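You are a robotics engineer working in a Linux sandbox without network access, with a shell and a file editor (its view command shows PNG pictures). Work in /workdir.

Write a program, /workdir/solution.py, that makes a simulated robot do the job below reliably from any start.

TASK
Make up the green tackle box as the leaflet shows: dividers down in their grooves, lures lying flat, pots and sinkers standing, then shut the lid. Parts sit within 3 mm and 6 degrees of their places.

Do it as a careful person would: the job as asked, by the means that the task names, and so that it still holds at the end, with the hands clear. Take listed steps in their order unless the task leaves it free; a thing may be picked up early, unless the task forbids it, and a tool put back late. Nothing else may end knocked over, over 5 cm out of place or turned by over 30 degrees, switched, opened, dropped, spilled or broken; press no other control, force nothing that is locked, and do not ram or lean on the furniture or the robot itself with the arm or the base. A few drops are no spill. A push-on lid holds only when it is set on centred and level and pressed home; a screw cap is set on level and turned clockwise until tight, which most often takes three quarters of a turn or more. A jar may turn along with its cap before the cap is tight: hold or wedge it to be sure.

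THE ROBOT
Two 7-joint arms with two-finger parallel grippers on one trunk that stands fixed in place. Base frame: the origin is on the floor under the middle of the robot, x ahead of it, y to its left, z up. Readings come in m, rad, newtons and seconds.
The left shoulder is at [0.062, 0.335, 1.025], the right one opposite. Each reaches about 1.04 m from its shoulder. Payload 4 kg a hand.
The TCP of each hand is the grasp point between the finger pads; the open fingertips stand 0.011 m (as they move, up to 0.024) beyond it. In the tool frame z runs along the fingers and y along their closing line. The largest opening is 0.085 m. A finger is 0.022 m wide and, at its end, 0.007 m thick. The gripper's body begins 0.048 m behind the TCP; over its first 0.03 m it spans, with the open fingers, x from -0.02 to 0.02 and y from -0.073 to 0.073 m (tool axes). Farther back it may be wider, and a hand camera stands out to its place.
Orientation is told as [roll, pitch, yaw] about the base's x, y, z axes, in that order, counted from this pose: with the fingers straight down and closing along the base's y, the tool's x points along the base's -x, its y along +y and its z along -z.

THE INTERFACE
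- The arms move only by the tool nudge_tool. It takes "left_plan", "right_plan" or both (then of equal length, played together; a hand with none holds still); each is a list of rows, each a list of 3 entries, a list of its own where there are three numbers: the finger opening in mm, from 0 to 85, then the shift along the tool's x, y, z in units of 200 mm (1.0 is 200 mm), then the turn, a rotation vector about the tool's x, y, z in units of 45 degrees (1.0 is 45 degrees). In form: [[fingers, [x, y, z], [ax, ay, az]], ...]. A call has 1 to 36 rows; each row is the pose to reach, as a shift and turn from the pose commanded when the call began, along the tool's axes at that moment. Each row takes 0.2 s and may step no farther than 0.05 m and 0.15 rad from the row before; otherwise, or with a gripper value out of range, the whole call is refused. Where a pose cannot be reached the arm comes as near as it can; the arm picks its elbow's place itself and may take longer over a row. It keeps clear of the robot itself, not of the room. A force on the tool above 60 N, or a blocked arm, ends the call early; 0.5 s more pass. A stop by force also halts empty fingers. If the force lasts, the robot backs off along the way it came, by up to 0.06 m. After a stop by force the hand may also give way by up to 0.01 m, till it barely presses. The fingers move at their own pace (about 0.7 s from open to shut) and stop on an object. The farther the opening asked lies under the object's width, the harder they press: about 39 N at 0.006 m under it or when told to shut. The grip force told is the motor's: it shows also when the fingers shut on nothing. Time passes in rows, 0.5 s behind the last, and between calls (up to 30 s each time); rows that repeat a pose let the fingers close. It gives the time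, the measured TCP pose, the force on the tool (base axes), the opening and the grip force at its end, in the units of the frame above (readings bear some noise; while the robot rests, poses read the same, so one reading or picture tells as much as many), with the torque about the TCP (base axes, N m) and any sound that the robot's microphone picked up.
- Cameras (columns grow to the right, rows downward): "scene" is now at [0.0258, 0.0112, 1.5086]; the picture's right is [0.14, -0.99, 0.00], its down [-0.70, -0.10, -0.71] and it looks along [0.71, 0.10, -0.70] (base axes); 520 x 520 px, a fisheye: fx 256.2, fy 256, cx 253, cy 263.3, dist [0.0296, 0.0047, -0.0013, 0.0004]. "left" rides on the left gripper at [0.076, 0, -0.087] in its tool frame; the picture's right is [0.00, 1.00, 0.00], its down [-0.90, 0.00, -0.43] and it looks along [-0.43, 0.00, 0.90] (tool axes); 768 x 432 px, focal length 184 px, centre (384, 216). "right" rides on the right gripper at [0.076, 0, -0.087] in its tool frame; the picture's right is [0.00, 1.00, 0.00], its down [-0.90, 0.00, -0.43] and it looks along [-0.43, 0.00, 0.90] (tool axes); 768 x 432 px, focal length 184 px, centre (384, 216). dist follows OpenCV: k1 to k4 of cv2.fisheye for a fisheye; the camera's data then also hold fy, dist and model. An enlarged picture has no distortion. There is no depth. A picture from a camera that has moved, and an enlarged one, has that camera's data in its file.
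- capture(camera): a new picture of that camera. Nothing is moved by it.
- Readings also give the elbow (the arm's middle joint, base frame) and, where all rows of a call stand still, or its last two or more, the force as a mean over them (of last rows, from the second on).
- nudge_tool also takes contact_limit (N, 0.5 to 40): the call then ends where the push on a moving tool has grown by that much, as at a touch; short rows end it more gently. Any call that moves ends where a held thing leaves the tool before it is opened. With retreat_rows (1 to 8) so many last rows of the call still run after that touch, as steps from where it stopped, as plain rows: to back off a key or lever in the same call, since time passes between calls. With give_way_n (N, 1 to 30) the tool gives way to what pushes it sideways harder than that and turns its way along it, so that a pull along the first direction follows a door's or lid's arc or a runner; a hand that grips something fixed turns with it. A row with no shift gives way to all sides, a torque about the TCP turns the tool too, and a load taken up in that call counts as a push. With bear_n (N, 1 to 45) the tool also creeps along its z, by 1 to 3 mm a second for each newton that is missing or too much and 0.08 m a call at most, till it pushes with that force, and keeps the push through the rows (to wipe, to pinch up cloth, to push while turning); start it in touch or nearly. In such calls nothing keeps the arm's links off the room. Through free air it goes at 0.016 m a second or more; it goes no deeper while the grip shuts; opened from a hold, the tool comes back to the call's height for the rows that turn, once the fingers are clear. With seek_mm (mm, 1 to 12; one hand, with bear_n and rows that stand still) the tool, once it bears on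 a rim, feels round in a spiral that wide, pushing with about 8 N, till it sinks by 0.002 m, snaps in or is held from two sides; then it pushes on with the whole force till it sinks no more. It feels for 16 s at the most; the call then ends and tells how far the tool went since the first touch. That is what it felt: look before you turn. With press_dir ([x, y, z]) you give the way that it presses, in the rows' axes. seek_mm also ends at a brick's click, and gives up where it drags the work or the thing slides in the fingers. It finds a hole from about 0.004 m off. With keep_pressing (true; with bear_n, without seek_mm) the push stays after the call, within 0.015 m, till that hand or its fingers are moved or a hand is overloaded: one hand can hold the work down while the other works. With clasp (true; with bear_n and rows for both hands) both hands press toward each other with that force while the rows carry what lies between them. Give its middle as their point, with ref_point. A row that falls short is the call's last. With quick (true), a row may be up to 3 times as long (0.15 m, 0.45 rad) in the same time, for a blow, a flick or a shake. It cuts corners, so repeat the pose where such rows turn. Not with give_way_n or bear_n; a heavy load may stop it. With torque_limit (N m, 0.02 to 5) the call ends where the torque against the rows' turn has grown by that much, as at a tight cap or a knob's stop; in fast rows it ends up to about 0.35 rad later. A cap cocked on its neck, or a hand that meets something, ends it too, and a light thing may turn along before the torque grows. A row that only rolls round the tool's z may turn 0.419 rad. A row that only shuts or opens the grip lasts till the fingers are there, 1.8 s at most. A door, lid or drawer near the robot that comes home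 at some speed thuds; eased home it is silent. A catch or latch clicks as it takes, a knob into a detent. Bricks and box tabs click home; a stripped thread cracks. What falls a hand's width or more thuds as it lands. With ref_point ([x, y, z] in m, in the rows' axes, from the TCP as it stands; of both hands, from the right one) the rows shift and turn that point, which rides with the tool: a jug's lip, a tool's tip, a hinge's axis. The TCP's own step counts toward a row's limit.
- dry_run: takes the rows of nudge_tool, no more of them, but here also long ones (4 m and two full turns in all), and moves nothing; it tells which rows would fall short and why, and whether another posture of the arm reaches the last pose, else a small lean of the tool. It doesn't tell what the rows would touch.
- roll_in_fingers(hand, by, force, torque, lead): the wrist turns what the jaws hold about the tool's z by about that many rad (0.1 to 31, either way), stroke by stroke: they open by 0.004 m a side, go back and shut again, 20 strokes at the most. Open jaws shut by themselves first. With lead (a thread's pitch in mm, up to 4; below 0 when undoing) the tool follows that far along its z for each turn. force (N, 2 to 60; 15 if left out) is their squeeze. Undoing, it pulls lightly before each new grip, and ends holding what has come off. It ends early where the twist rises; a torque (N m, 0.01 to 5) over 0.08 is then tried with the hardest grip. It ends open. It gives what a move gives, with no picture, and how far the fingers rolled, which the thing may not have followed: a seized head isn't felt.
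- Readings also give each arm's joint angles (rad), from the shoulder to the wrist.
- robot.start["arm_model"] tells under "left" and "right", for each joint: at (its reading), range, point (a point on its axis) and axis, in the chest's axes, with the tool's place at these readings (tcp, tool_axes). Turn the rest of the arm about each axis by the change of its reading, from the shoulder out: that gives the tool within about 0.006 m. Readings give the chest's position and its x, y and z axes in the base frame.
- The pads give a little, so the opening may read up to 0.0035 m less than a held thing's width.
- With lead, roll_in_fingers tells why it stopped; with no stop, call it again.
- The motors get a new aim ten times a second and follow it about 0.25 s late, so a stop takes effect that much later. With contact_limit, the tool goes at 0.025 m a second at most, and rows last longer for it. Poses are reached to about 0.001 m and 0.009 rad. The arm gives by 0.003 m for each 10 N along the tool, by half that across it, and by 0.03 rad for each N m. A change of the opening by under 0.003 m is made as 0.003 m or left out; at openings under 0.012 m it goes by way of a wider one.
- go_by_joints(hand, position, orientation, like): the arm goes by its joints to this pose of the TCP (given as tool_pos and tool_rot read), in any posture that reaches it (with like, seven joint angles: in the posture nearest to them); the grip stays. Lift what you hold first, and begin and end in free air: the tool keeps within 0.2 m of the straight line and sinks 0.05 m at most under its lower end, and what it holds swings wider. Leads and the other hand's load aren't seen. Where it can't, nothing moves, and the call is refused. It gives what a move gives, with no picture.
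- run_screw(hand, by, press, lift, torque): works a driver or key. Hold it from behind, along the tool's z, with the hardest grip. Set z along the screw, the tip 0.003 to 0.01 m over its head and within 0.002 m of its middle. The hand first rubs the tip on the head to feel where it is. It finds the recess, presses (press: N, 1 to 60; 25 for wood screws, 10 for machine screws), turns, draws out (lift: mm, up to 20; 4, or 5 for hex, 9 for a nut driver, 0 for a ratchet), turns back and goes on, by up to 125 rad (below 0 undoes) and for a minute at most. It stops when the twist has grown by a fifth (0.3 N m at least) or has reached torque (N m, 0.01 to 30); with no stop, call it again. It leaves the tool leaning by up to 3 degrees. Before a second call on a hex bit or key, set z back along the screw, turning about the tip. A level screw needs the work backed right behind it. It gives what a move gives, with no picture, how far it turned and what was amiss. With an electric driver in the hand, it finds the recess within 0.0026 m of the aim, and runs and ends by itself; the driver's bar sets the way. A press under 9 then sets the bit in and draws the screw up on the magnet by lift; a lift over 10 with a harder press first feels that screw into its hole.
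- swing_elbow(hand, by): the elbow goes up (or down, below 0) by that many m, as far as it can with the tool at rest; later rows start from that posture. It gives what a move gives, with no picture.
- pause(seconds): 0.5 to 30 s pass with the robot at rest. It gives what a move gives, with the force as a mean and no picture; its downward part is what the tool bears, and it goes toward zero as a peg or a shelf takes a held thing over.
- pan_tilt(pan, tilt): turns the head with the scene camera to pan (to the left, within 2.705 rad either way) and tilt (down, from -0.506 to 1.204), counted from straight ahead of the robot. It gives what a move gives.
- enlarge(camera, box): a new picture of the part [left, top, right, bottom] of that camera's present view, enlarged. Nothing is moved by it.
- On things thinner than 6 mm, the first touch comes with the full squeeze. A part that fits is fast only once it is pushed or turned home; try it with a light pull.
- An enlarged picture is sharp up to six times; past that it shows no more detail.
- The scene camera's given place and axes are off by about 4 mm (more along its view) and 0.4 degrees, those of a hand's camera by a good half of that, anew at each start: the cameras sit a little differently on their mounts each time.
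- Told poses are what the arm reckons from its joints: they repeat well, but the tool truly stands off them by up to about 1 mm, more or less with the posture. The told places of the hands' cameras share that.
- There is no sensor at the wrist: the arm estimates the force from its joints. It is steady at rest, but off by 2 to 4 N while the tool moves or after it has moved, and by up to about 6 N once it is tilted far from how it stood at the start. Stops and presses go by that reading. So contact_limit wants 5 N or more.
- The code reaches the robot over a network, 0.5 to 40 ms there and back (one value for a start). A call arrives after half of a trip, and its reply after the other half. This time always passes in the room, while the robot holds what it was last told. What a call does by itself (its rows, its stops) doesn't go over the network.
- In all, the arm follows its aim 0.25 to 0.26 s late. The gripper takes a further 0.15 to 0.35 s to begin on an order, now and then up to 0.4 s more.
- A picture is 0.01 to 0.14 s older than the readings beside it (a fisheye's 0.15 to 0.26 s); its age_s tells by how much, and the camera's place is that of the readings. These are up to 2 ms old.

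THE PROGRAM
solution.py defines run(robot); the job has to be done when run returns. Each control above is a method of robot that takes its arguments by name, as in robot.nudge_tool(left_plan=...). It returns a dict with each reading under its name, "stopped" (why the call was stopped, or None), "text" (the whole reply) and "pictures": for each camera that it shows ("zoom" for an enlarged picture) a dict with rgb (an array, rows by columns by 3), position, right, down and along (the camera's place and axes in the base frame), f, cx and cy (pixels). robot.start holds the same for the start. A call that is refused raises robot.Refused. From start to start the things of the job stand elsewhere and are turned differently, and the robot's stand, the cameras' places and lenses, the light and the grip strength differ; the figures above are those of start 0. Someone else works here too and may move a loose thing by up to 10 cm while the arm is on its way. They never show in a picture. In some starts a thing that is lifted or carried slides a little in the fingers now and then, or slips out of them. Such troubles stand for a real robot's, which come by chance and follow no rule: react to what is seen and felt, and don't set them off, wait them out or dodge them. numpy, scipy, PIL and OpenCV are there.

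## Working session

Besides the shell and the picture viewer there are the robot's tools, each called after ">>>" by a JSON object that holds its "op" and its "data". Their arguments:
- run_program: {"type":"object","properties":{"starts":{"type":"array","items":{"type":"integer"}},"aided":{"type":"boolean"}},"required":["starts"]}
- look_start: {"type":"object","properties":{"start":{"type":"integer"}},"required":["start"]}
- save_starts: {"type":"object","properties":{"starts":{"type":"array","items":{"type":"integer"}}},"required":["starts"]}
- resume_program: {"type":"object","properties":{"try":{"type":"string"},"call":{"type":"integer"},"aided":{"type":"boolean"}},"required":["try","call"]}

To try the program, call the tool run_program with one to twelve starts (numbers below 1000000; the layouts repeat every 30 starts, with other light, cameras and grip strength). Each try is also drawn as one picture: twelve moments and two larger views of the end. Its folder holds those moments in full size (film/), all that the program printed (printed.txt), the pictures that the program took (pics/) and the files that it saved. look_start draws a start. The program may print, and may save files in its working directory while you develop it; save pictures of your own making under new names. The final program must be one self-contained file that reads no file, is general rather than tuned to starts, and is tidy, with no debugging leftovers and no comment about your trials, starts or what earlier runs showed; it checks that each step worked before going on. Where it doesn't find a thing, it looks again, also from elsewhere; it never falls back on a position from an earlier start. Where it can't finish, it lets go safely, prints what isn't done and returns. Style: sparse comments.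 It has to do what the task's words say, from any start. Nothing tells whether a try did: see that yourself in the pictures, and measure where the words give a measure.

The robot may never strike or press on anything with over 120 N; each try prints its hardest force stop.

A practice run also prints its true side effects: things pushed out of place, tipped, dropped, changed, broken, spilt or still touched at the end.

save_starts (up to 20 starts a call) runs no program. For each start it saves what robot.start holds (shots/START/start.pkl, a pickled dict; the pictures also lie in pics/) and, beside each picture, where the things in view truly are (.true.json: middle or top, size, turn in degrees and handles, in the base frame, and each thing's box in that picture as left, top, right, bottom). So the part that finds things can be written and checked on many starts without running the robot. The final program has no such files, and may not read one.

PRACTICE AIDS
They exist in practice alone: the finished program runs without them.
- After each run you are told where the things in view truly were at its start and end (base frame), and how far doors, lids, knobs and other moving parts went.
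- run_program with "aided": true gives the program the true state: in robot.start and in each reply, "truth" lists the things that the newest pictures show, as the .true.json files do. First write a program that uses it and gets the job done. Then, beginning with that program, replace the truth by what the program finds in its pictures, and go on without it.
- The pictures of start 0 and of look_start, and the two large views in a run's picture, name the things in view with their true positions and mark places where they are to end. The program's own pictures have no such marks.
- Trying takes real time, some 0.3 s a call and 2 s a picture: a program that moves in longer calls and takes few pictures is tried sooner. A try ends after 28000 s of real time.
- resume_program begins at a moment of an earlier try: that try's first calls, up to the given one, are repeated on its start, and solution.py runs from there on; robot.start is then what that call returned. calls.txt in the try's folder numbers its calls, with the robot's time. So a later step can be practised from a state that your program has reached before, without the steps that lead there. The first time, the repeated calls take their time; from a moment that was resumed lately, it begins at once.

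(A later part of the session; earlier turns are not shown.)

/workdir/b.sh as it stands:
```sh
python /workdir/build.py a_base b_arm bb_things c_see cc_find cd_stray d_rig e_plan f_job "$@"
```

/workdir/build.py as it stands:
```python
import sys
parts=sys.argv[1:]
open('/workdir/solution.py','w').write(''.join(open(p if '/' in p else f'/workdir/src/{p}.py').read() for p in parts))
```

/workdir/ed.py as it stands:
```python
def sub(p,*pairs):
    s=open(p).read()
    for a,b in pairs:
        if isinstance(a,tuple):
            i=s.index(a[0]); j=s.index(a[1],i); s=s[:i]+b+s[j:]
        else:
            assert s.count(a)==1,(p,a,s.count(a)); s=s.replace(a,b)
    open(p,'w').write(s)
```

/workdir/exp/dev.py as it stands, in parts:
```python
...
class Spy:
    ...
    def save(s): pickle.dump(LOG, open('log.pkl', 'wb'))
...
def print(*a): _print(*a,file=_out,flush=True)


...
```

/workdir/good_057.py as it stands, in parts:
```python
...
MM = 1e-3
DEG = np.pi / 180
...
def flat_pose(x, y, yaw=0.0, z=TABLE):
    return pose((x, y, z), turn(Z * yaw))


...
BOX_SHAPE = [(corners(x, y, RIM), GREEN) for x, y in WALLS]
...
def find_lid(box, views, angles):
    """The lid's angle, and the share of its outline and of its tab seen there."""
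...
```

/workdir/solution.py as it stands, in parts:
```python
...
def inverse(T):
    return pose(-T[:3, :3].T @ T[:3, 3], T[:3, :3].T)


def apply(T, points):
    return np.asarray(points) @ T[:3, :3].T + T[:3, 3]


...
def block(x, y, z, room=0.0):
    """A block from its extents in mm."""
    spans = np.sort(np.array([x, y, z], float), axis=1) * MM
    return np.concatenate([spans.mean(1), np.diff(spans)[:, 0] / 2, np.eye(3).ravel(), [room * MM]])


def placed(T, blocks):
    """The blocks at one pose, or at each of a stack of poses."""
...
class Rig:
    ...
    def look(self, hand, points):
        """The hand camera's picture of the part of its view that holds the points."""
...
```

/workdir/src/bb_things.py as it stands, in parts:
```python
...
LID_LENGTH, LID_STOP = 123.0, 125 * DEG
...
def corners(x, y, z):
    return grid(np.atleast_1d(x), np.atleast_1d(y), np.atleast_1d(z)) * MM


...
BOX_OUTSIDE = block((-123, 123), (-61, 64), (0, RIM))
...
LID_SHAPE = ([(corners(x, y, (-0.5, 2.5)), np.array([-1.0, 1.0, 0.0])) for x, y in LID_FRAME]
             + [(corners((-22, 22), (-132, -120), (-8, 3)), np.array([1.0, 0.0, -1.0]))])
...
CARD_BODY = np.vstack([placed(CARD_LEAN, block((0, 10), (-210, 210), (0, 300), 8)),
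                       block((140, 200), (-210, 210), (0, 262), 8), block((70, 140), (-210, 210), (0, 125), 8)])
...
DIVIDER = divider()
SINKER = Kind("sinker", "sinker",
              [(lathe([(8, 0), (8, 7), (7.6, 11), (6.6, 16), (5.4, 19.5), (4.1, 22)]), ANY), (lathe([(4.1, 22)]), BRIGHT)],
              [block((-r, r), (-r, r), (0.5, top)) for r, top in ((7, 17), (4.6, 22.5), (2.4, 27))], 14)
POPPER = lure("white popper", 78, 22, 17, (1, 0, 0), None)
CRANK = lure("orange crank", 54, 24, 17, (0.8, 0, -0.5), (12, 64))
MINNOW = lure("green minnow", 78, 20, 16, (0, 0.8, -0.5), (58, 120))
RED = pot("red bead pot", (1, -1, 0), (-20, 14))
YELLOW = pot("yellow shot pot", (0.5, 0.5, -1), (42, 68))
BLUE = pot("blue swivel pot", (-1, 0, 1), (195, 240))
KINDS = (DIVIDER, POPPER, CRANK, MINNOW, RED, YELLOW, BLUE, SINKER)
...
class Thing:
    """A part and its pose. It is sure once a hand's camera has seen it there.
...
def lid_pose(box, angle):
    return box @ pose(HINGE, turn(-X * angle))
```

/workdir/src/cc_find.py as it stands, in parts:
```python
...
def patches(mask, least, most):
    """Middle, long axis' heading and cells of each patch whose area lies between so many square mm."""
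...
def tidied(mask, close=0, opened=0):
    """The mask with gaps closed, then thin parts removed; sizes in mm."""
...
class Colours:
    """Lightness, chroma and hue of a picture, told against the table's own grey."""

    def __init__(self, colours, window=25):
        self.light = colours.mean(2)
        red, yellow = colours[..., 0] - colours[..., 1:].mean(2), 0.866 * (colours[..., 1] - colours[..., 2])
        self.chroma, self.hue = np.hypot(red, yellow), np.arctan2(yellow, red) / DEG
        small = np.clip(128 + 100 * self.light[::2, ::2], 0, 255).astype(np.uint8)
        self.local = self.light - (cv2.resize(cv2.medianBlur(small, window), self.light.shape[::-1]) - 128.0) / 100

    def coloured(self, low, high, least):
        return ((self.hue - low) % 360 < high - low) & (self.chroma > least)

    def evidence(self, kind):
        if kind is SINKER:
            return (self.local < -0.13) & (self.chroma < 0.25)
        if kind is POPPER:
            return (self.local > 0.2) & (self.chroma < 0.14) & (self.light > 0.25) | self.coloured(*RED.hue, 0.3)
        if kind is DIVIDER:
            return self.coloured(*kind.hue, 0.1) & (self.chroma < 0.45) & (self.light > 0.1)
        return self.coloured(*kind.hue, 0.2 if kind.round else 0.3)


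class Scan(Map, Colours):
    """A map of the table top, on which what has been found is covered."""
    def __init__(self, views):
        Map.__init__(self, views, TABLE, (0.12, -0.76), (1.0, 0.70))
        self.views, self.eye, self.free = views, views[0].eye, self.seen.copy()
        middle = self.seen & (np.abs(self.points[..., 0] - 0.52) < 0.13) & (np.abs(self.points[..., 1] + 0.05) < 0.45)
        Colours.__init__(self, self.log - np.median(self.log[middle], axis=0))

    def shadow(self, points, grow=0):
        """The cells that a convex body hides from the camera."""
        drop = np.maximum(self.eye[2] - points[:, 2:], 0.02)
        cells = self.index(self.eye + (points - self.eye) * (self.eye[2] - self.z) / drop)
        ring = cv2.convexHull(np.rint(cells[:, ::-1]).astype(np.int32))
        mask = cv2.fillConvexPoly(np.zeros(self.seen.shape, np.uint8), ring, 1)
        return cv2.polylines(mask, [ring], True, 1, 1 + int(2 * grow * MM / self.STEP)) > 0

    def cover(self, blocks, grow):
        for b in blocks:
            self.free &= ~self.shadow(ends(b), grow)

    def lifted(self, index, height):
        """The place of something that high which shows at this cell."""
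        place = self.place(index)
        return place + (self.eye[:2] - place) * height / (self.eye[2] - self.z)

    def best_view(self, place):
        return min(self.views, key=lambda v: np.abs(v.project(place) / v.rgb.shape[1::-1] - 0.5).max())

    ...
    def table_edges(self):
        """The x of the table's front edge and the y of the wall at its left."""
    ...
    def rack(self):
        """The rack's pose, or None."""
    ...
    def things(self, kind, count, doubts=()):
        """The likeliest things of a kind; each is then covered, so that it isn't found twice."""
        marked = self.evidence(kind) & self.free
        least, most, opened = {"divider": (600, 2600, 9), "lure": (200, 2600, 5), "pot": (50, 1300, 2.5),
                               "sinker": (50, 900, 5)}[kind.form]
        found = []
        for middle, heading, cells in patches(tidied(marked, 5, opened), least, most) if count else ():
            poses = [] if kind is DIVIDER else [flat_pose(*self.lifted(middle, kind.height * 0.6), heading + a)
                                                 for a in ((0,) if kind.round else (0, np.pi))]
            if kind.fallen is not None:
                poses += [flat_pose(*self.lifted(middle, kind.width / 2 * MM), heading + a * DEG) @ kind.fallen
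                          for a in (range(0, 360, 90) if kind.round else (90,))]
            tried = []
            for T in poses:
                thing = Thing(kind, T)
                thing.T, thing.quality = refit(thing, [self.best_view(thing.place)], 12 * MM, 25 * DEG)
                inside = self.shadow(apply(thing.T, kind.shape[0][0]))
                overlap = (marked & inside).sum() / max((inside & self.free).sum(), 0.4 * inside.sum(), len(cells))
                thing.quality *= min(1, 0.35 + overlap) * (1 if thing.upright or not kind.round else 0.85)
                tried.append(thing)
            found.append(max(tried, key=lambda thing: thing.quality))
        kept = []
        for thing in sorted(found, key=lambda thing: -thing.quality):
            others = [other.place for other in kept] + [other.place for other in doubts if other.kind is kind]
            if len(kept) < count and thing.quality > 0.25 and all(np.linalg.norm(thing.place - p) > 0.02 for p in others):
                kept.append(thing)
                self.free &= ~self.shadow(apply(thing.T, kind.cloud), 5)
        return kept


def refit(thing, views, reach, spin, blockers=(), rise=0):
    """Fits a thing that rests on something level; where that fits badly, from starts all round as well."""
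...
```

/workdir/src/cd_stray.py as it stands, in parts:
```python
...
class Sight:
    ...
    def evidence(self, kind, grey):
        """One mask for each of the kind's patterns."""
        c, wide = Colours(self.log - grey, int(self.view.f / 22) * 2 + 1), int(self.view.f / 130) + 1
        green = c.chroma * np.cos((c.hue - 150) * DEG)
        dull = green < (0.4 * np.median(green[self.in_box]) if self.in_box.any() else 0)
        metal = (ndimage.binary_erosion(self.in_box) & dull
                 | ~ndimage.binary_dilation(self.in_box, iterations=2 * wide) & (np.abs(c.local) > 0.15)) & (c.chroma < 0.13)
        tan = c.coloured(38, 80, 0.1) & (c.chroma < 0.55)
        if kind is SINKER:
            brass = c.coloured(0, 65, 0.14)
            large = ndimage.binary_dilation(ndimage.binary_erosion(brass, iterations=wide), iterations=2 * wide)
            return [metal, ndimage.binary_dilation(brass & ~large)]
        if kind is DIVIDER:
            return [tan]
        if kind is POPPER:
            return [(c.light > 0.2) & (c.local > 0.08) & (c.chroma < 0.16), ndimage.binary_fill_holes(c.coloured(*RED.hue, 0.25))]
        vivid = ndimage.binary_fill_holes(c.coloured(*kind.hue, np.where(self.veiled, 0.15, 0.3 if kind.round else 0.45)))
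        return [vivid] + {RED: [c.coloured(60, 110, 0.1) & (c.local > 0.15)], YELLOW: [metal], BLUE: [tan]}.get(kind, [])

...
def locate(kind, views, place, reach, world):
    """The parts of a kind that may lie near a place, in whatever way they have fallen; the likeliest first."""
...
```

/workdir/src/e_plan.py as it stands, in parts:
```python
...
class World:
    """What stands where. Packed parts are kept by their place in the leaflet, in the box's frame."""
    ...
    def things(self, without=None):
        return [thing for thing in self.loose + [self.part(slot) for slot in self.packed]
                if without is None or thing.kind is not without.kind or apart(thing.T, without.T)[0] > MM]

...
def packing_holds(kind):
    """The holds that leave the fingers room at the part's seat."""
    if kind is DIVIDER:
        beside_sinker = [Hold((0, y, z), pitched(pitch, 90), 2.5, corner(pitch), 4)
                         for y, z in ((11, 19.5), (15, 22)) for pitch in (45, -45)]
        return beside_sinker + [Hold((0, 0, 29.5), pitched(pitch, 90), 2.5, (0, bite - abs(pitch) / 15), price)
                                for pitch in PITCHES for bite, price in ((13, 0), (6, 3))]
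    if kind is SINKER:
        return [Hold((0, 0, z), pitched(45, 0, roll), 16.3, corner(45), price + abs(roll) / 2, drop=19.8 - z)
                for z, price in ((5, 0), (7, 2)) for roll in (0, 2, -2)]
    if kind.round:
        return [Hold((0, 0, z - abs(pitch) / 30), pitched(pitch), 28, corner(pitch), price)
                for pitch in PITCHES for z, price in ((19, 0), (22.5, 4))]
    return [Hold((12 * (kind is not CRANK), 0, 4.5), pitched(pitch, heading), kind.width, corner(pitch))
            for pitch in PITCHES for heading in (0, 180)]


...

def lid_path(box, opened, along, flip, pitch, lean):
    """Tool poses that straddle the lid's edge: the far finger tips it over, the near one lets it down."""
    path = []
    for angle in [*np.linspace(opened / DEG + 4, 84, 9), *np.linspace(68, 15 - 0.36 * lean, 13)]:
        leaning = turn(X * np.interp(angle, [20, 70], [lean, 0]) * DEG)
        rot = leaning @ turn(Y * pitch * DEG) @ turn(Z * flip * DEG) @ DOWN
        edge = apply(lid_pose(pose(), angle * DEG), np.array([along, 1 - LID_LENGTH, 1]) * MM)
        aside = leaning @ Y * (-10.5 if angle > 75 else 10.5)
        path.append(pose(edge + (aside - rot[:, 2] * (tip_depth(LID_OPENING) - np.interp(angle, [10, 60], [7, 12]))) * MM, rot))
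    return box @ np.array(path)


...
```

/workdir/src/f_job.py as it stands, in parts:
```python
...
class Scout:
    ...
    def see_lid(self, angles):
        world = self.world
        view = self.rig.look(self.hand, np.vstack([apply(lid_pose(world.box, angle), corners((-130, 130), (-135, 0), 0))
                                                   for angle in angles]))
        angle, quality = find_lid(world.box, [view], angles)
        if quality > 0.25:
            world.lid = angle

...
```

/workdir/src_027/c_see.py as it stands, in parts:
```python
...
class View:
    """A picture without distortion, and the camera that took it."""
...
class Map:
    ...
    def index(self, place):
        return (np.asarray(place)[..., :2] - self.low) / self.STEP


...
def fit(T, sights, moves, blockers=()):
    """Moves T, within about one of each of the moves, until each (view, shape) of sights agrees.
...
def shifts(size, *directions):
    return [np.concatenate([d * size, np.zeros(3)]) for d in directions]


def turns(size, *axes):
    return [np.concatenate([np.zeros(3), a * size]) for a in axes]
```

```bash
cd /workdir; cat > t100.py <<'EOF'
import sys,json,glob; sys.path.insert(0,'/workdir')
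from good_057 import *
from PIL import Image
def load(run,n):
    p=json.load(open(f'runs/{run}/pics/{n:03d}_zoom.json')); p['rgb']=np.asarray(Image.open(f'runs/{run}/pics/{n:03d}_zoom.png').convert('RGB')); return p
if __name__=='__main__':
    B=flat_pose(0.588,0.085,-87*DEG)
    for ns in (range(823,829),range(873,879),[817],[867]):
        views=[View(load('057_start211',n)) for n in ns]
        T,q=fit(B,[(v,BOX_SHAPE) for v in views],shifts(22*MM,X,Y)+turns(9*DEG,Z))
        print(list(ns)[0],round(q,2),[(a,*np.round(np.array(find_lid(T,views,[a*DEG]))/[DEG,1],2).tolist()) for a in (3,95,107,119,125,131,143)])
EOF
python t100.py; ls runs/057_start211/pics | grep png | head -24 | tr '\n' ' '; grep -n "def fit" -A48 src/c_see.py
```

```text
823 0.69 [(3, -0.26, 0.19), (95, 115.01, 0.5), (107, 116.29, 0.55), (119, 116.86, 0.56), (125, 125.0, 0.51), (131, 125.0, 0.47), (143, 147.79, 0.61)]
873 0.69 [(3, -0.23, 0.19), (95, 115.79, 0.54), (107, 116.26, 0.55), (119, 116.83, 0.56), (125, 125.0, 0.49), (131, 125.0, 0.47), (143, 147.78, 0.62)]
817 0.64 [(3, -0.72, 0.08), (95, 94.73, 0.06), (107, 110.62, 0.08), (119, 119.21, 0.1), (125, 125.0, 0.15), (131, 125.0, 0.15), (143, 141.81, 0.01)]
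867 0.63 [(3, -0.64, 0.07), (95, 95.21, 0.06), (107, 110.87, 0.08), (119, 125.0, 0.14), (125, 125.0, 0.14), (131, 125.0, 0.14), (143, 142.37, 0.01)]
000_left.png 000_right.png 000_scene.png 005_zoom.png 007_zoom.png 014_zoom.png 016_zoom.png 020_scene.png 021_zoom.png 022_zoom.png 023_zoom.png 024_zoom.png 025_zoom.png 026_zoom.png 031_zoom.png 032_zoom.png 035_zoom.png 051_zoom.png 054_zoom.png 063_zoom.png 064_zoom.png 068_zoom.png 069_zoom.png 071_zoom.png 104:def fit(T, sights, moves, blockers=()):
105-    """Moves T, within about one of each of the moves, until each (view, shape) of sights agrees.
106-
107-    A move is a shift and a turn about T's origin. Returns the pose and the share of its outline seen.
108-    """
109-    moves, random = np.array(moves, float), np.random.default_rng(0)
110-    total = np.zeros(len(moves))
111-    for span in (1.0, 0.25, 0, 0, 0):
112-        strength, J = edge_profiles(T, sights, moves, blockers, span)
113-        if strength is None:
114-            return T, 0.0
115-        half, rows = strength.shape[1] // 2, np.arange(len(J))
116-        crest = strength >= ndimage.maximum_filter1d(strength, 3)
117-        score = np.maximum(strength - 0.015, 0) * crest
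118-        score = score / (score + 0.04)
119-        if span:
120-            best, radius = np.zeros((1, len(moves))), span
121-            pace = np.median(np.linalg.norm(J, axis=1))
122-            while radius == span or radius * pace > 1.5:
123-                near = ndimage.maximum_filter1d(score, 2 * int(max(1, radius * pace / 7)) + 1)
124-                tries = best[random.integers(len(best), size=1500)]
125-                tries += radius * random.uniform(-1, 1, tries.shape)
126-                lines = best[0] + np.kron(np.eye(len(moves)), np.linspace(-span, span, 61)[:, None])
127-                tries = np.vstack([best, tries, lines])
128-                columns = np.clip(np.rint(tries @ J.T).astype(int) + half, 0, 2 * half)
129-                value = near[rows, columns].mean(1) - 0.01 * ((total + tries) ** 2).sum(1)
130-                best, radius = tries[np.argsort(-value)[:12]], radius / 2.5
131-            step = best[0]
132-        else:
133-            at = half - 3 + np.argmax(score[:, half - 3:half + 4] * np.hanning(13)[3:10], axis=1)
134-            before, here, after = (strength[rows, at + k] for k in (-1, 0, 1))
135-            miss = at - half + np.clip((after - before) / np.maximum(4 * here - 2 * before - 2 * after, 1e-6), -0.5, 0.5)
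136-            weight = score[rows, at] / (1 + (miss / 1.2) ** 2)
137-            step = np.linalg.solve((J.T * weight) @ J + 4 * np.eye(len(moves)), (J.T * weight) @ miss - 4 * total)
138-        total += step
139-        twist = step @ moves
140-        T = pose(T[:3, 3] + twist[:3], turn(twist[3:]) @ T[:3, :3])
141-    return T, float((score[rows, at] / (1 + (miss / 2.5) ** 4)).mean())
142-
143-
144-def shifts(size, *directions):
145-    return [np.concatenate([d * size, np.zeros(3)]) for d in directions]
146-
147-
148-def turns(size, *axes):
149-    return [np.concatenate([np.zeros(3), a * size]) for a in axes]
```

```bash
cd /workdir; grep -n "KINDS\|find_lid\|see_lid\|\.lid\b" src/*.py | cut -c1-170; sed -n 1,86p src/bb_things.py
```

```text
src/bb_things.py:97:KINDS = (DIVIDER, POPPER, CRANK, MINNOW, RED, YELLOW, BLUE, SINKER)
src/cc_find.py:125:            opened, seen = find_lid(T, self.views, np.array([3, 95, 107, 119, 131, 143]) * DEG)
src/cc_find.py:234:def find_lid(box, views, angles):
src/cd_stray.py:13:        lid = lid_pose(world.box, world.lid)
src/e_plan.py:12:        self.front = self.wall = self.box = self.lid = self.rack = None
src/e_plan.py:44:        return np.vstack([self.room(), self.parts(without), placed(lid_pose(self.box, self.lid), LID_BODY)])
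src/e_plan.py:51:        return np.vstack([self.parts(without), placed(lid_pose(self.box, self.lid), LID_OPAQUE)])
src/e_plan.py:377:        then = self.ahead(slot, [thing]).supposing(lid=self.world.lid + 6 * DEG)
src/e_plan.py:464:        body = np.vstack([BOX_OUTSIDE, placed(lid_pose(pose(), world.lid), LID_BODY)])
src/e_plan.py:477:        paths = np.array([lid_path(world.box, world.lid, *style)[[0, 0, 8, 14, 21]] for style in styles])
src/e_plan.py:490:        lid = placed(lid_pose(self.world.box, self.world.lid), LID_BODY)
src/f_job.py:89:            world.box, world.lid = box, lid
src/f_job.py:90:        if np.any(np.array(apart(box, world.box)) > [0.011, 2.5 * DEG]) or abs(lid - world.lid) > 15 * DEG:
src/f_job.py:92:            world.lid, self.box_in_doubt, self.box_measured = lid, bool(world.packed), False
src/f_job.py:105:        for kind in KINDS:
src/f_job.py:156:    def see_lid(self, angles):
src/f_job.py:160:        angle, quality = find_lid(world.box, [view], angles)
src/f_job.py:162:            world.lid = angle
src/f_job.py:506:        self.see_lid([world.lid])
src/f_job.py:507:        path = lid_path(world.box, world.lid, *style)
src/f_job.py:515:        self.see_lid([3 * DEG, world.lid])
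src/f_job.py:593:        elif world.lid < 20 * DEG:


# ---------------------------------------------------------------- the things (sizes in mm)

# A shape is a list of convex pieces: points, and the mix of colours that drops across their outline.
ANY, BRIGHT, GREEN = np.zeros(3), np.ones(3) / 3, np.array([-0.5, 1.0, 0.0])
FLOOR, RIM, ROW, PITCH = 4.0, 34.0, 29.5, 24.0
HINGE = np.array([0, 62.5, 34.5]) * MM
LID_LENGTH, LID_STOP = 123.0, 125 * DEG
LURE_PROFILE = np.array([(0.1, -0.5), (0.6, -0.27), (0.92, -0.04), (1, 0.17), (0.88, 0.34), (0.56, 0.46), (0.14, 0.5)])


def corners(x, y, z):
    return grid(np.atleast_1d(x), np.atleast_1d(y), np.atleast_1d(z)) * MM


def lathe(profile):
    angle = np.arange(36) * 10 * DEG
    return np.vstack([np.stack([r * np.cos(angle), r * np.sin(angle), z + 0 * angle], 1) for r, z in profile]) * MM


def groove(number):
    return -120 + PITCH * number


WALLS = [((-123, 123), (-60.5, -57.5)), ((-123, 123), (57.5, 60.5)), ((-120, 120), (-1.5, 1.5)),
         ((-123, -120), (-57.5, 57.5)), ((120, 123), (-57.5, 57.5)), ((22.5, 25.5), (1.5, 57.5))]
BOX_SHAPE = [(corners(x, y, RIM), GREEN) for x, y in WALLS]
BOX_BODY = np.array([block((-123, 123), (-60, 60), (0, FLOOR))] + [block(x, y, (0, RIM)) for x, y in WALLS]
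                    + [block((groove(k) - 3.45, groove(k) + 3.45), y, (0, RIM))
                       for k in range(1, 10) for y in ((-57.5, -54.5), (-4.5, 4.5), (54.5, 57.5))])
BOX_OUTSIDE = block((-123, 123), (-61, 64), (0, RIM))
LID_FRAME = [((-123, -119), (-LID_LENGTH, -2)), ((119, 123), (-LID_LENGTH, -2)), ((-123, 123), (-LID_LENGTH, -119))]
LID_SHAPE = ([(corners(x, y, (-0.5, 2.5)), np.array([-1.0, 1.0, 0.0])) for x, y in LID_FRAME]
             + [(corners((-22, 22), (-132, -120), (-8, 3)), np.array([1.0, 0.0, -1.0]))])
LID_OPAQUE = np.array([block(x, y, (-0.5, 2.5)) for x, y in LID_FRAME] + [block((-22, 22), (-133, -118), (-9, 4))])
LID_BODY = np.array([block((-123, 123), (-60, 0), (-0.5, 3), 1), block((-122, 122), (1 - LID_LENGTH, -60), (-0.5, 3), 4),
                     block((-22, 22), (-133, -118), (-9, 4), 4)])
RACK_SLOTS = [pose((0.034 * (k - 2.5), 0, 6 * MM)) for k in range(6)]
RACK_SHAPE = [(corners((-98, 98), (-22, 22), (0, 16)), np.array([1.0, 0.0, -1.0]))]
RACK_BODY = np.array([block((-98, 98), (-22, 22), (0, 6))]
                     + [block(np.clip([x - 12, x + 12], -98, 98), (-22, 22), (0, 16)) for x in range(-102, 103, 34)])
CARD_SIZE, CARD_LEAN = (420, 300), pose(rot=turn(Y * 29 * DEG))
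CARD_SHAPE = [(apply(CARD_LEAN, corners(0, (-210, 210), (0, 300))), BRIGHT)]
CARD_BODY = np.vstack([placed(CARD_LEAN, block((0, 10), (-210, 210), (0, 300), 8)),
                       block((140, 200), (-210, 210), (0, 262), 8), block((70, 140), (-210, 210), (0, 125), 8)])


class Kind:
    """One sort of part. It stands on its origin; a lure's head is at +x, a divider is thin along x."""

    def __init__(self, name, form, shape, body, width, hue=None):
        self.name, self.form, self.shape, self.width, self.hue = name, form, shape, width, hue
        self.body = np.array(body)
        self.cloud = np.vstack([cloud for cloud, _ in shape])
        self.middle = (self.cloud.min(0) + self.cloud.max(0)) / 2
        self.height = self.cloud[:, 2].max()
        self.round = form in ("pot", "sinker")
        fall, axis = {"divider": (90, 1.25), "pot": (90, 14), "sinker": (101, 7.3), "lure": (0, 0)}[form]
        tipped = turn(Y * fall * DEG)
        self.fallen = pose(Z * axis * MM - tipped @ self.middle, tipped) if fall else None
        self.flip = pose(self.middle) @ pose(rot=turn(X * np.pi)) @ pose(-self.middle)
        self.rests = [(pose(), 0)] + [(self.fallen, 0.02)] * bool(fall) + [(self.flip, 0.05)] * (form == "pot")


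def divider():
    """Its two lower corners are cut, to lead it into the grooves."""
    tops = [corners((-1.25, 1.25), y, 29.5) for y in (-27.5, 27.5)]
    cuts = [np.vstack([corners((-1.25, 1.25), s * 25.2, 0), corners((-1.25, 1.25), s * 27.5, 2.3)]) for s in (-1, 1)]
    shape = [(np.vstack(tops), BRIGHT), (np.vstack(tops + cuts), ANY)] + [(piece, ANY) for piece in tops + cuts]
    return Kind("divider", "divider", shape, [block((-1.25, 1.25), (-27.5, 27.5), (0.5, 29.5))], 2.5, (25, 65))


def lure(name, length, width, height, cue, hue):
    cloud = lathe(LURE_PROFILE)[:, [2, 0, 1]] * [length + 1.5, width / 2, height / 2] + Z * (height / 2 - 0.2) * MM
    body = [block((-length / 2, 0), (-0.42 * width, 0.42 * width), (1, height - 1)),
            block((0, length / 2), (-width / 2, width / 2), (0.5, height))]
    return Kind(name, "lure", [(cloud, np.array(cue))], body, width, hue)


def pot(name, cue, hue):
    shape = [(lathe([(14, 19), (14, 25), (13.3, 26)]), np.array(cue)), (lathe([(12.6, 0), (13, 1), (13.2, 19), (14, 25)]), ANY)]
    body = [placed(T, block((-13.3, 13.3), (-7.4, 7.4), (0.5, 26)))[0] for T in spun(pose(), 120)]
    return Kind(name, "pot", shape, body, 28, hue)
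```

```bash
cd /workdir; cat > /tmp/e.py <<'EOF'
import sys; sys.path.insert(0,'/workdir')
from ed import sub
sub('/workdir/src/bb_things.py',
('LID_LENGTH, LID_STOP = 123.0, 125 * DEG','LID_LENGTH, LID_SHUT, LID_STOP = 123.0, 2 * DEG, 125 * DEG'),
('KINDS = (DIVIDER, POPPER, CRANK, MINNOW, RED, YELLOW, BLUE, SINKER)','KINDS = (POPPER, CRANK, MINNOW, RED, YELLOW, BLUE, DIVIDER, SINKER)'))
sub('/workdir/src/cc_find.py',
('find_lid(T, self.views, np.array([3, 95, 107, 119, 131, 143]) * DEG)','find_lid(T, self.views)'),
('''def find_lid(box, views, angles):
    """The lid's angle, and the share of its outline and of its tab seen there."""
    def shown(angle):
        T, whole = fit(lid_pose(box, angle), [(view, LID_SHAPE) for view in views], turns(7 * DEG, box[:3, 0]) + shifts(MM, X, Y))
        tab = fit(T, [(view, LID_SHAPE[3:]) for view in views], shifts(2 * MM, X, Y))[1]
        return T, 0.7 * whole + 0.3 * tab - 0.13 * (angle < 20 * DEG)  # the box's rim alone passes for a shut lid's frame

    T, quality = max(map(shown, angles), key=lambda f: f[1])
    local = inverse(box) @ T
    angle = np.arctan2(local[1, 2], local[1, 1])
    return LID_STOP if abs(angle - LID_STOP) < 4 * DEG else angle, quality
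''','''def find_lid(box, views):
    """The angle at which the lid rests, shut or at its stop, and the share of its outline and of its tab seen there."""
    def shown(angle):
        T, whole = fit(lid_pose(box, angle), [(view, LID_SHAPE) for view in views], turns(5 * DEG, box[:3, 0]) + shifts(MM, X, Y))
        tab = fit(T, [(view, LID_SHAPE[3:]) for view in views], shifts(2 * MM, X, Y))[1]
        return angle, 0.7 * whole + 0.3 * tab - 0.13 * (angle == LID_SHUT)  # the box's rim alone passes for a shut lid's frame

    return max(shown(LID_SHUT), shown(LID_STOP), key=lambda f: f[1])
'''),
('''        if kind is DIVIDER:
            return self.coloured(*kind.hue, 0.1) & (self.chroma < 0.45) & (self.light > 0.1)
''','''        if kind is DIVIDER:
            return self.coloured(*kind.hue, 0.1) & (self.chroma < 0.45) & (self.light > 0.1) | self.burnt
'''),
('''    """Lightness, chroma and hue of a picture, told against the table's own grey."""

    def __init__(self, colours, window=25):
        self.light = colours.mean(2)
''','''    """Lightness, chroma and hue of a picture, told against the table's own grey, and where it is burnt out."""

    def __init__(self, log, grey, window=25):
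        colours = log - grey
        self.light, self.burnt = colours.mean(2), (log[..., :2].min(2) > np.log(254)) & (log[..., 2] > np.log(180))
'''),
('Colours.__init__(self, self.log - np.median(self.log[middle], axis=0))','Colours.__init__(self, self.log, np.median(self.log[middle], axis=0))'))
sub('/workdir/src/cd_stray.py',
('Colours(self.log - grey, int','Colours(self.log, grey, int'),
('''            return [tan]
''','''            return [tan | c.burnt]
'''))
sub('/workdir/src/f_job.py',
(' or abs(lid - world.lid) > 15 * DEG:',' or lid != world.lid:'),
('''    def see_lid(self, angles):
        world = self.world
        view = self.rig.look(self.hand, np.vstack([apply(lid_pose(world.box, angle), corners((-130, 130), (-135, 0), 0))
                                                   for angle in angles]))
        angle, quality = find_lid(world.box, [view], angles)
''','''    def see_lid(self):
        world = self.world
        view = self.rig.look(self.hand, np.vstack([apply(lid_pose(world.box, angle), corners((-130, 130), (-135, 0), 0))
                                                   for angle in (LID_SHUT, LID_STOP)]))
        angle, quality = find_lid(world.box, [view])
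'''),
('''        self.see_lid([world.lid])
        path = lid_path(world.box, world.lid, *style)''','''        path = lid_path(world.box, *style)'''),
('self.see_lid([3 * DEG, world.lid])','self.see_lid()'),
('elif world.lid < 20 * DEG:','elif world.lid == LID_SHUT:'))
sub('/workdir/src/e_plan.py',
('def lid_path(box, opened, along, flip, pitch, lean):','def lid_path(box, along, flip, pitch, lean):'),
('np.linspace(opened / DEG + 4, 84, 9)','np.linspace(LID_STOP / DEG + 4, 84, 9)'),
('lid_path(world.box, world.lid, *style)','lid_path(world.box, *style)'))
EOF
python /tmp/e.py; grep -n "Colours(" *.py exp/*.py src/*.py | grep -v "^good\|^solution" | head; sh b.sh; cat > t101.py <<'EOF'
import sys,json,glob; sys.path.insert(0,'/workdir')
from solution import *
from PIL import Image
def load(run,n):
    p=json.load(open(f'runs/{run}/pics/{n:03d}_zoom.json')); p['rgb']=np.asarray(Image.open(f'runs/{run}/pics/{n:03d}_zoom.png').convert('RGB')); return p
run='057_start209'
P={POPPER:(0.568,0.38,41),CRANK:(0.519,0.305,-34),MINNOW:(0.494,0.18,-95),YELLOW:(0.503,-0.11,0),BLUE:(0.378,-0.232,0),RED:(0.521,-0.228,0),SINKER:(0.377,0.147,0),DIVIDER:(0.481,0.334,0)}
scan=Scan([View(load(run,n)) for n in range(255,261)])
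front,wall=scan.table_edges(); scan.free&=(scan.points[...,0]>front)&(scan.points[...,1]<wall-0.01)
cards=scan.cards()
for card in cards: scan.cover(placed(card,CARD_BODY),3)
box,lid=scan.box(None); print(box[:3,3],lid/DEG); scan.cover(placed(box,BOX_OUTSIDE),3); rack=scan.rack(); scan.cover(placed(rack,block((-98,98),(-28,28),(0,36))),3)
for k in KINDS: print([(k.name,t.place.round(3),round(t.quality,2)) for t in scan.things(k,3 if k is SINKER else 1)])
pics=sorted(int(f.split('/')[-1].split('_')[0]) for f in glob.glob(f'runs/{run}/pics/*_zoom.json'))
meta={n:json.load(open(f'runs/{run}/pics/{n:03d}_zoom.json')) for n in pics if n>260}
for k,(x,y,a) in P.items():
    w=World(); w.front,w.wall,w.box,w.lid,w.rack,w.cards=front,wall,box,lid,rack,cards
    w.loose=[Thing(o,flat_pose(p[0],p[1],p[2]*DEG)) for o,p in P.items() if o is not k and o is not DIVIDER]
    place=np.array([x,y,0.75]); ns=[n for n in meta if meta[n]['position'][2]<1.1]
    def good(n):
        m=meta[n]; d=place-m['position']; z=d@m['along']; u=m['cx']+m['f']*(d@m['right'])/z; v=m['cy']+m['f']*(d@m['down'])/z
        return z>0 and 30<u<738 and 30<v<400 and np.linalg.norm(d)<0.3
    runs=[ns[i:i+4] for i in range(len(ns)-3) if all(map(good,ns[i:i+4])) and ns[i+3]-ns[i]<9]
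    for r in runs[:1]+runs[len(runs)//2:len(runs)//2+1]:
        F=locate(k,[View(load(run,n)) for n in r],place,0.1,w)
        print(k.name,r,[(((t.place-place)/MM).round(),round(t.tilt/DEG),round(t.quality,2)) for t in F[:1]])
EOF
python t101.py
```

```text
src/cd_stray.py:34:        c, wide = Colours(self.log, grey, int(self.view.f / 22) * 2 + 1), int(self.view.f / 130) + 1
[0.63157553 0.03764838 0.74      ] 125.00000000000001
[('white popper', array([0.557, 0.374, 0.748]), 0.93)]
[('orange crank', array([0.509, 0.3  , 0.748]), 0.87)]
[('green minnow', array([0.487, 0.178, 0.748]), 0.85)]
[('red bead pot', array([ 0.517, -0.227,  0.753]), 0.85)]
[('yellow shot pot', array([ 0.499, -0.11 ,  0.753]), 0.83)]
[('blue swivel pot', array([ 0.376, -0.233,  0.753]), 0.85)]
[]
[('sinker', array([ 0.377, -0.01 ,  0.751]), np.float64(0.84)), ('sinker', array([ 0.477, -0.05 ,  0.751]), 0.82), ('sinker', array([0.371, 0.143, 0.751]), np.float64(0.78))]
white popper [263, 266, 268, 270] [(array([-1.,  1., -2.]), 0, 0.74)]
white popper [613, 615, 618, 620] [(array([-1., -0., -2.]), 0, 0.68)]
orange crank [263, 266, 268, 270] [(array([ 0.,  1., -2.]), 0, 0.56)]
orange crank [394, 396, 399, 401] [(array([-0.,  2., -2.]), 0, 0.71)]
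green minnow [314, 316, 319, 322] [(array([ 2.,  4., -2.]), 0, 0.58)]
green minnow [624, 626, 628, 632] [(array([ 1.,  2., -2.]), 0, 0.61)]
yellow shot pot [302, 304, 307, 309] [(array([0., 2., 3.]), 0, 0.57)]
yellow shot pot [640, 642, 644, 646] [(array([1., 2., 3.]), 0, 0.56)]
blue swivel pot [362, 364, 366, 368] [(array([-0.,  2.,  3.]), 0, 0.62)]
blue swivel pot [581, 584, 586, 588] [(array([-1., -1.,  3.]), 0, 0.64)]
red bead pot [417, 419, 421, 423] [(array([-2.,  1.,  3.]), 0, 0.63)]
red bead pot [646, 648, 650, 652] [(array([-2.,  1.,  3.]), 0, 0.64)]
sinker [314, 316, 319, 322] [(array([ 2., -6.,  2.]), 33, 0.44)]
sinker [561, 563, 566, 568] []
divider [263, 266, 268, 270] [(array([-1.,  0., -5.]), 96, 0.78)]
divider [392, 394, 396, 399] [(array([-1.,  1., -9.]), 90, 0.61)]
```

```bash
cd /workdir; cat > t102.py <<'EOF'
exec(open('t101.py').read().split("for k in KINDS")[0])
i,j=scan.index([0.475,0.33]).astype(int)
w=np.s_[i-60:i+60,j-60:j+60]
im=np.hstack([np.clip(np.exp(scan.log[w])-12,0,255),np.dstack([scan.burnt[w]*255,scan.evidence(DIVIDER)[w]*255,scan.free[w]*255])]).astype(np.uint8)
Image.fromarray(im).resize((960,480)).save('/tmp/m.png')
print(scan.things(DIVIDER,1), np.exp(scan.log[i,j])-12)
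EOF
python t102.py
```

```text
[0.63157553 0.03764838 0.74      ] 125.00000000000001
[] [250.73053 254.61914 236.03146]
```

View /tmp/m.png

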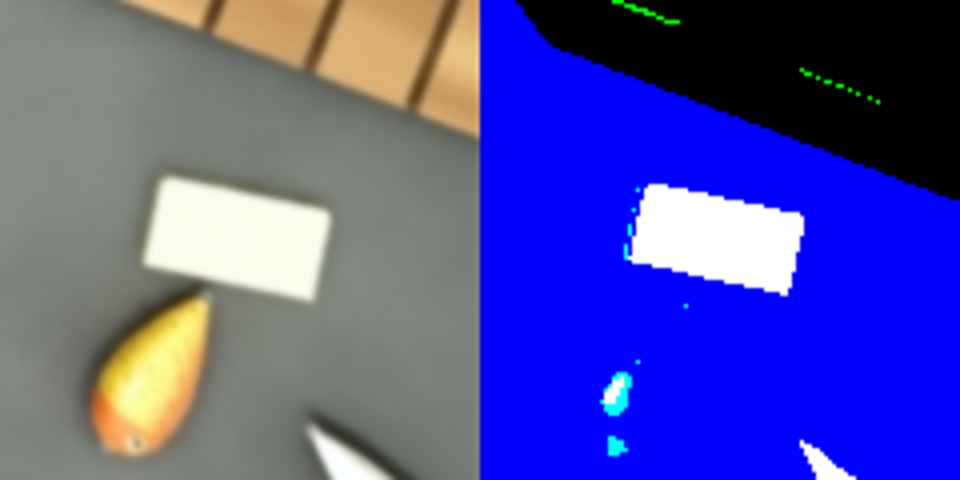

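```bash
cd /workdir; cat > t102.py <<'EOF'
exec(open('t101.py').read().split("for k in KINDS")[0])
kind=DIVIDER; self=scan
marked = self.evidence(kind) & self.free
for middle, heading, cells in patches(tidied(marked, 5, 9), 600,2600):
    T=flat_pose(*self.lifted(middle, kind.width / 2 * MM), heading + 90 * DEG) @ kind.fallen
    thing=Thing(kind,T); print(thing.place.round(3),heading/DEG,len(cells))
    thing.T, thing.quality = refit(thing, [self.best_view(thing.place)], 12 * MM, 25 * DEG)
    print(thing.place.round(3),thing.quality)
    for c in (kind.shape[0][0],kind.cloud):
        inside = self.shadow(apply(thing.T, c))
        print((marked & inside).sum() / max((inside & self.free).sum(), 0.4 * inside.sum(), len(cells)))
EOF
python t102.py
```

```text
[0.63157553 0.03764838 0.74      ] 125.00000000000001
[0.473 0.327 0.741] 78.98860187312494 845
[0.473 0.327 0.741] 0.6513898545562227
0.004733727810650888
0.7233134073441503
[0.566 0.379 0.741] -138.94728435727893 446
[0.561 0.381 0.741] 0.4773304113374095
0.0
0.4109470026064292
```

```bash
cd /workdir; cat > /tmp/e.py <<'EOF'
import sys; sys.path.insert(0,'/workdir')
from ed import sub
sub('/workdir/src/cc_find.py',
('inside = self.shadow(apply(thing.T, kind.shape[0][0]))','inside = self.shadow(apply(thing.T, kind.shape[0][0] if kind.round else kind.cloud))'))
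EOF
python /tmp/e.py; sh b.sh; python t101.py | head -9; grep -n "lid" exp/dev.py | cut -c1-160; sh b.sh exp/dev.py
```

```text
[0.63157553 0.03764838 0.74      ] 125.00000000000001
[('white popper', array([0.557, 0.374, 0.748]), 0.93)]
[('orange crank', array([0.509, 0.3  , 0.748]), 0.87)]
[('green minnow', array([0.487, 0.178, 0.748]), 0.85)]
[('red bead pot', array([ 0.517, -0.227,  0.753]), 0.85)]
[('yellow shot pot', array([ 0.499, -0.11 ,  0.753]), 0.83)]
[('blue swivel pot', array([ 0.376, -0.233,  0.753]), 0.85)]
[('divider', array([0.473, 0.327, 0.741]), 0.65)]
[('sinker', array([ 0.377, -0.01 ,  0.751]), np.float64(0.84)), ('sinker', array([ 0.477, -0.05 ,  0.751]), 0.82), ('sinker', array([0.371, 0.143, 0.751]), np.float64(0.78))]
71:for n in 'fetch turn_over survey confirm search inspect take put set_down coax shove prepare flatten draw_box lower_lid latch make_room clear check withdraw'
92:    if not any('world0' in e for e in LOG): LOG.append(dict(world0=dict(front=w.front,wall=w.wall,box=w.box,lid=w.lid,rack=w.rack,cards=w.cards,loose=[(t.kin
94:trace(Job,'take_stock',lambda job,r,*a:print('      stock',r,'missing',[k.name for k in job.world.missing().elements()],'lid',job.world.lid and round(job.wor
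98:    LOG.append(dict(round=[(x.camera,x.blockers) for x in v],place=place,truth=self.rig.robot.truth,tag='round',world=dict(front=w.front,wall=w.wall,box=w.bo
```

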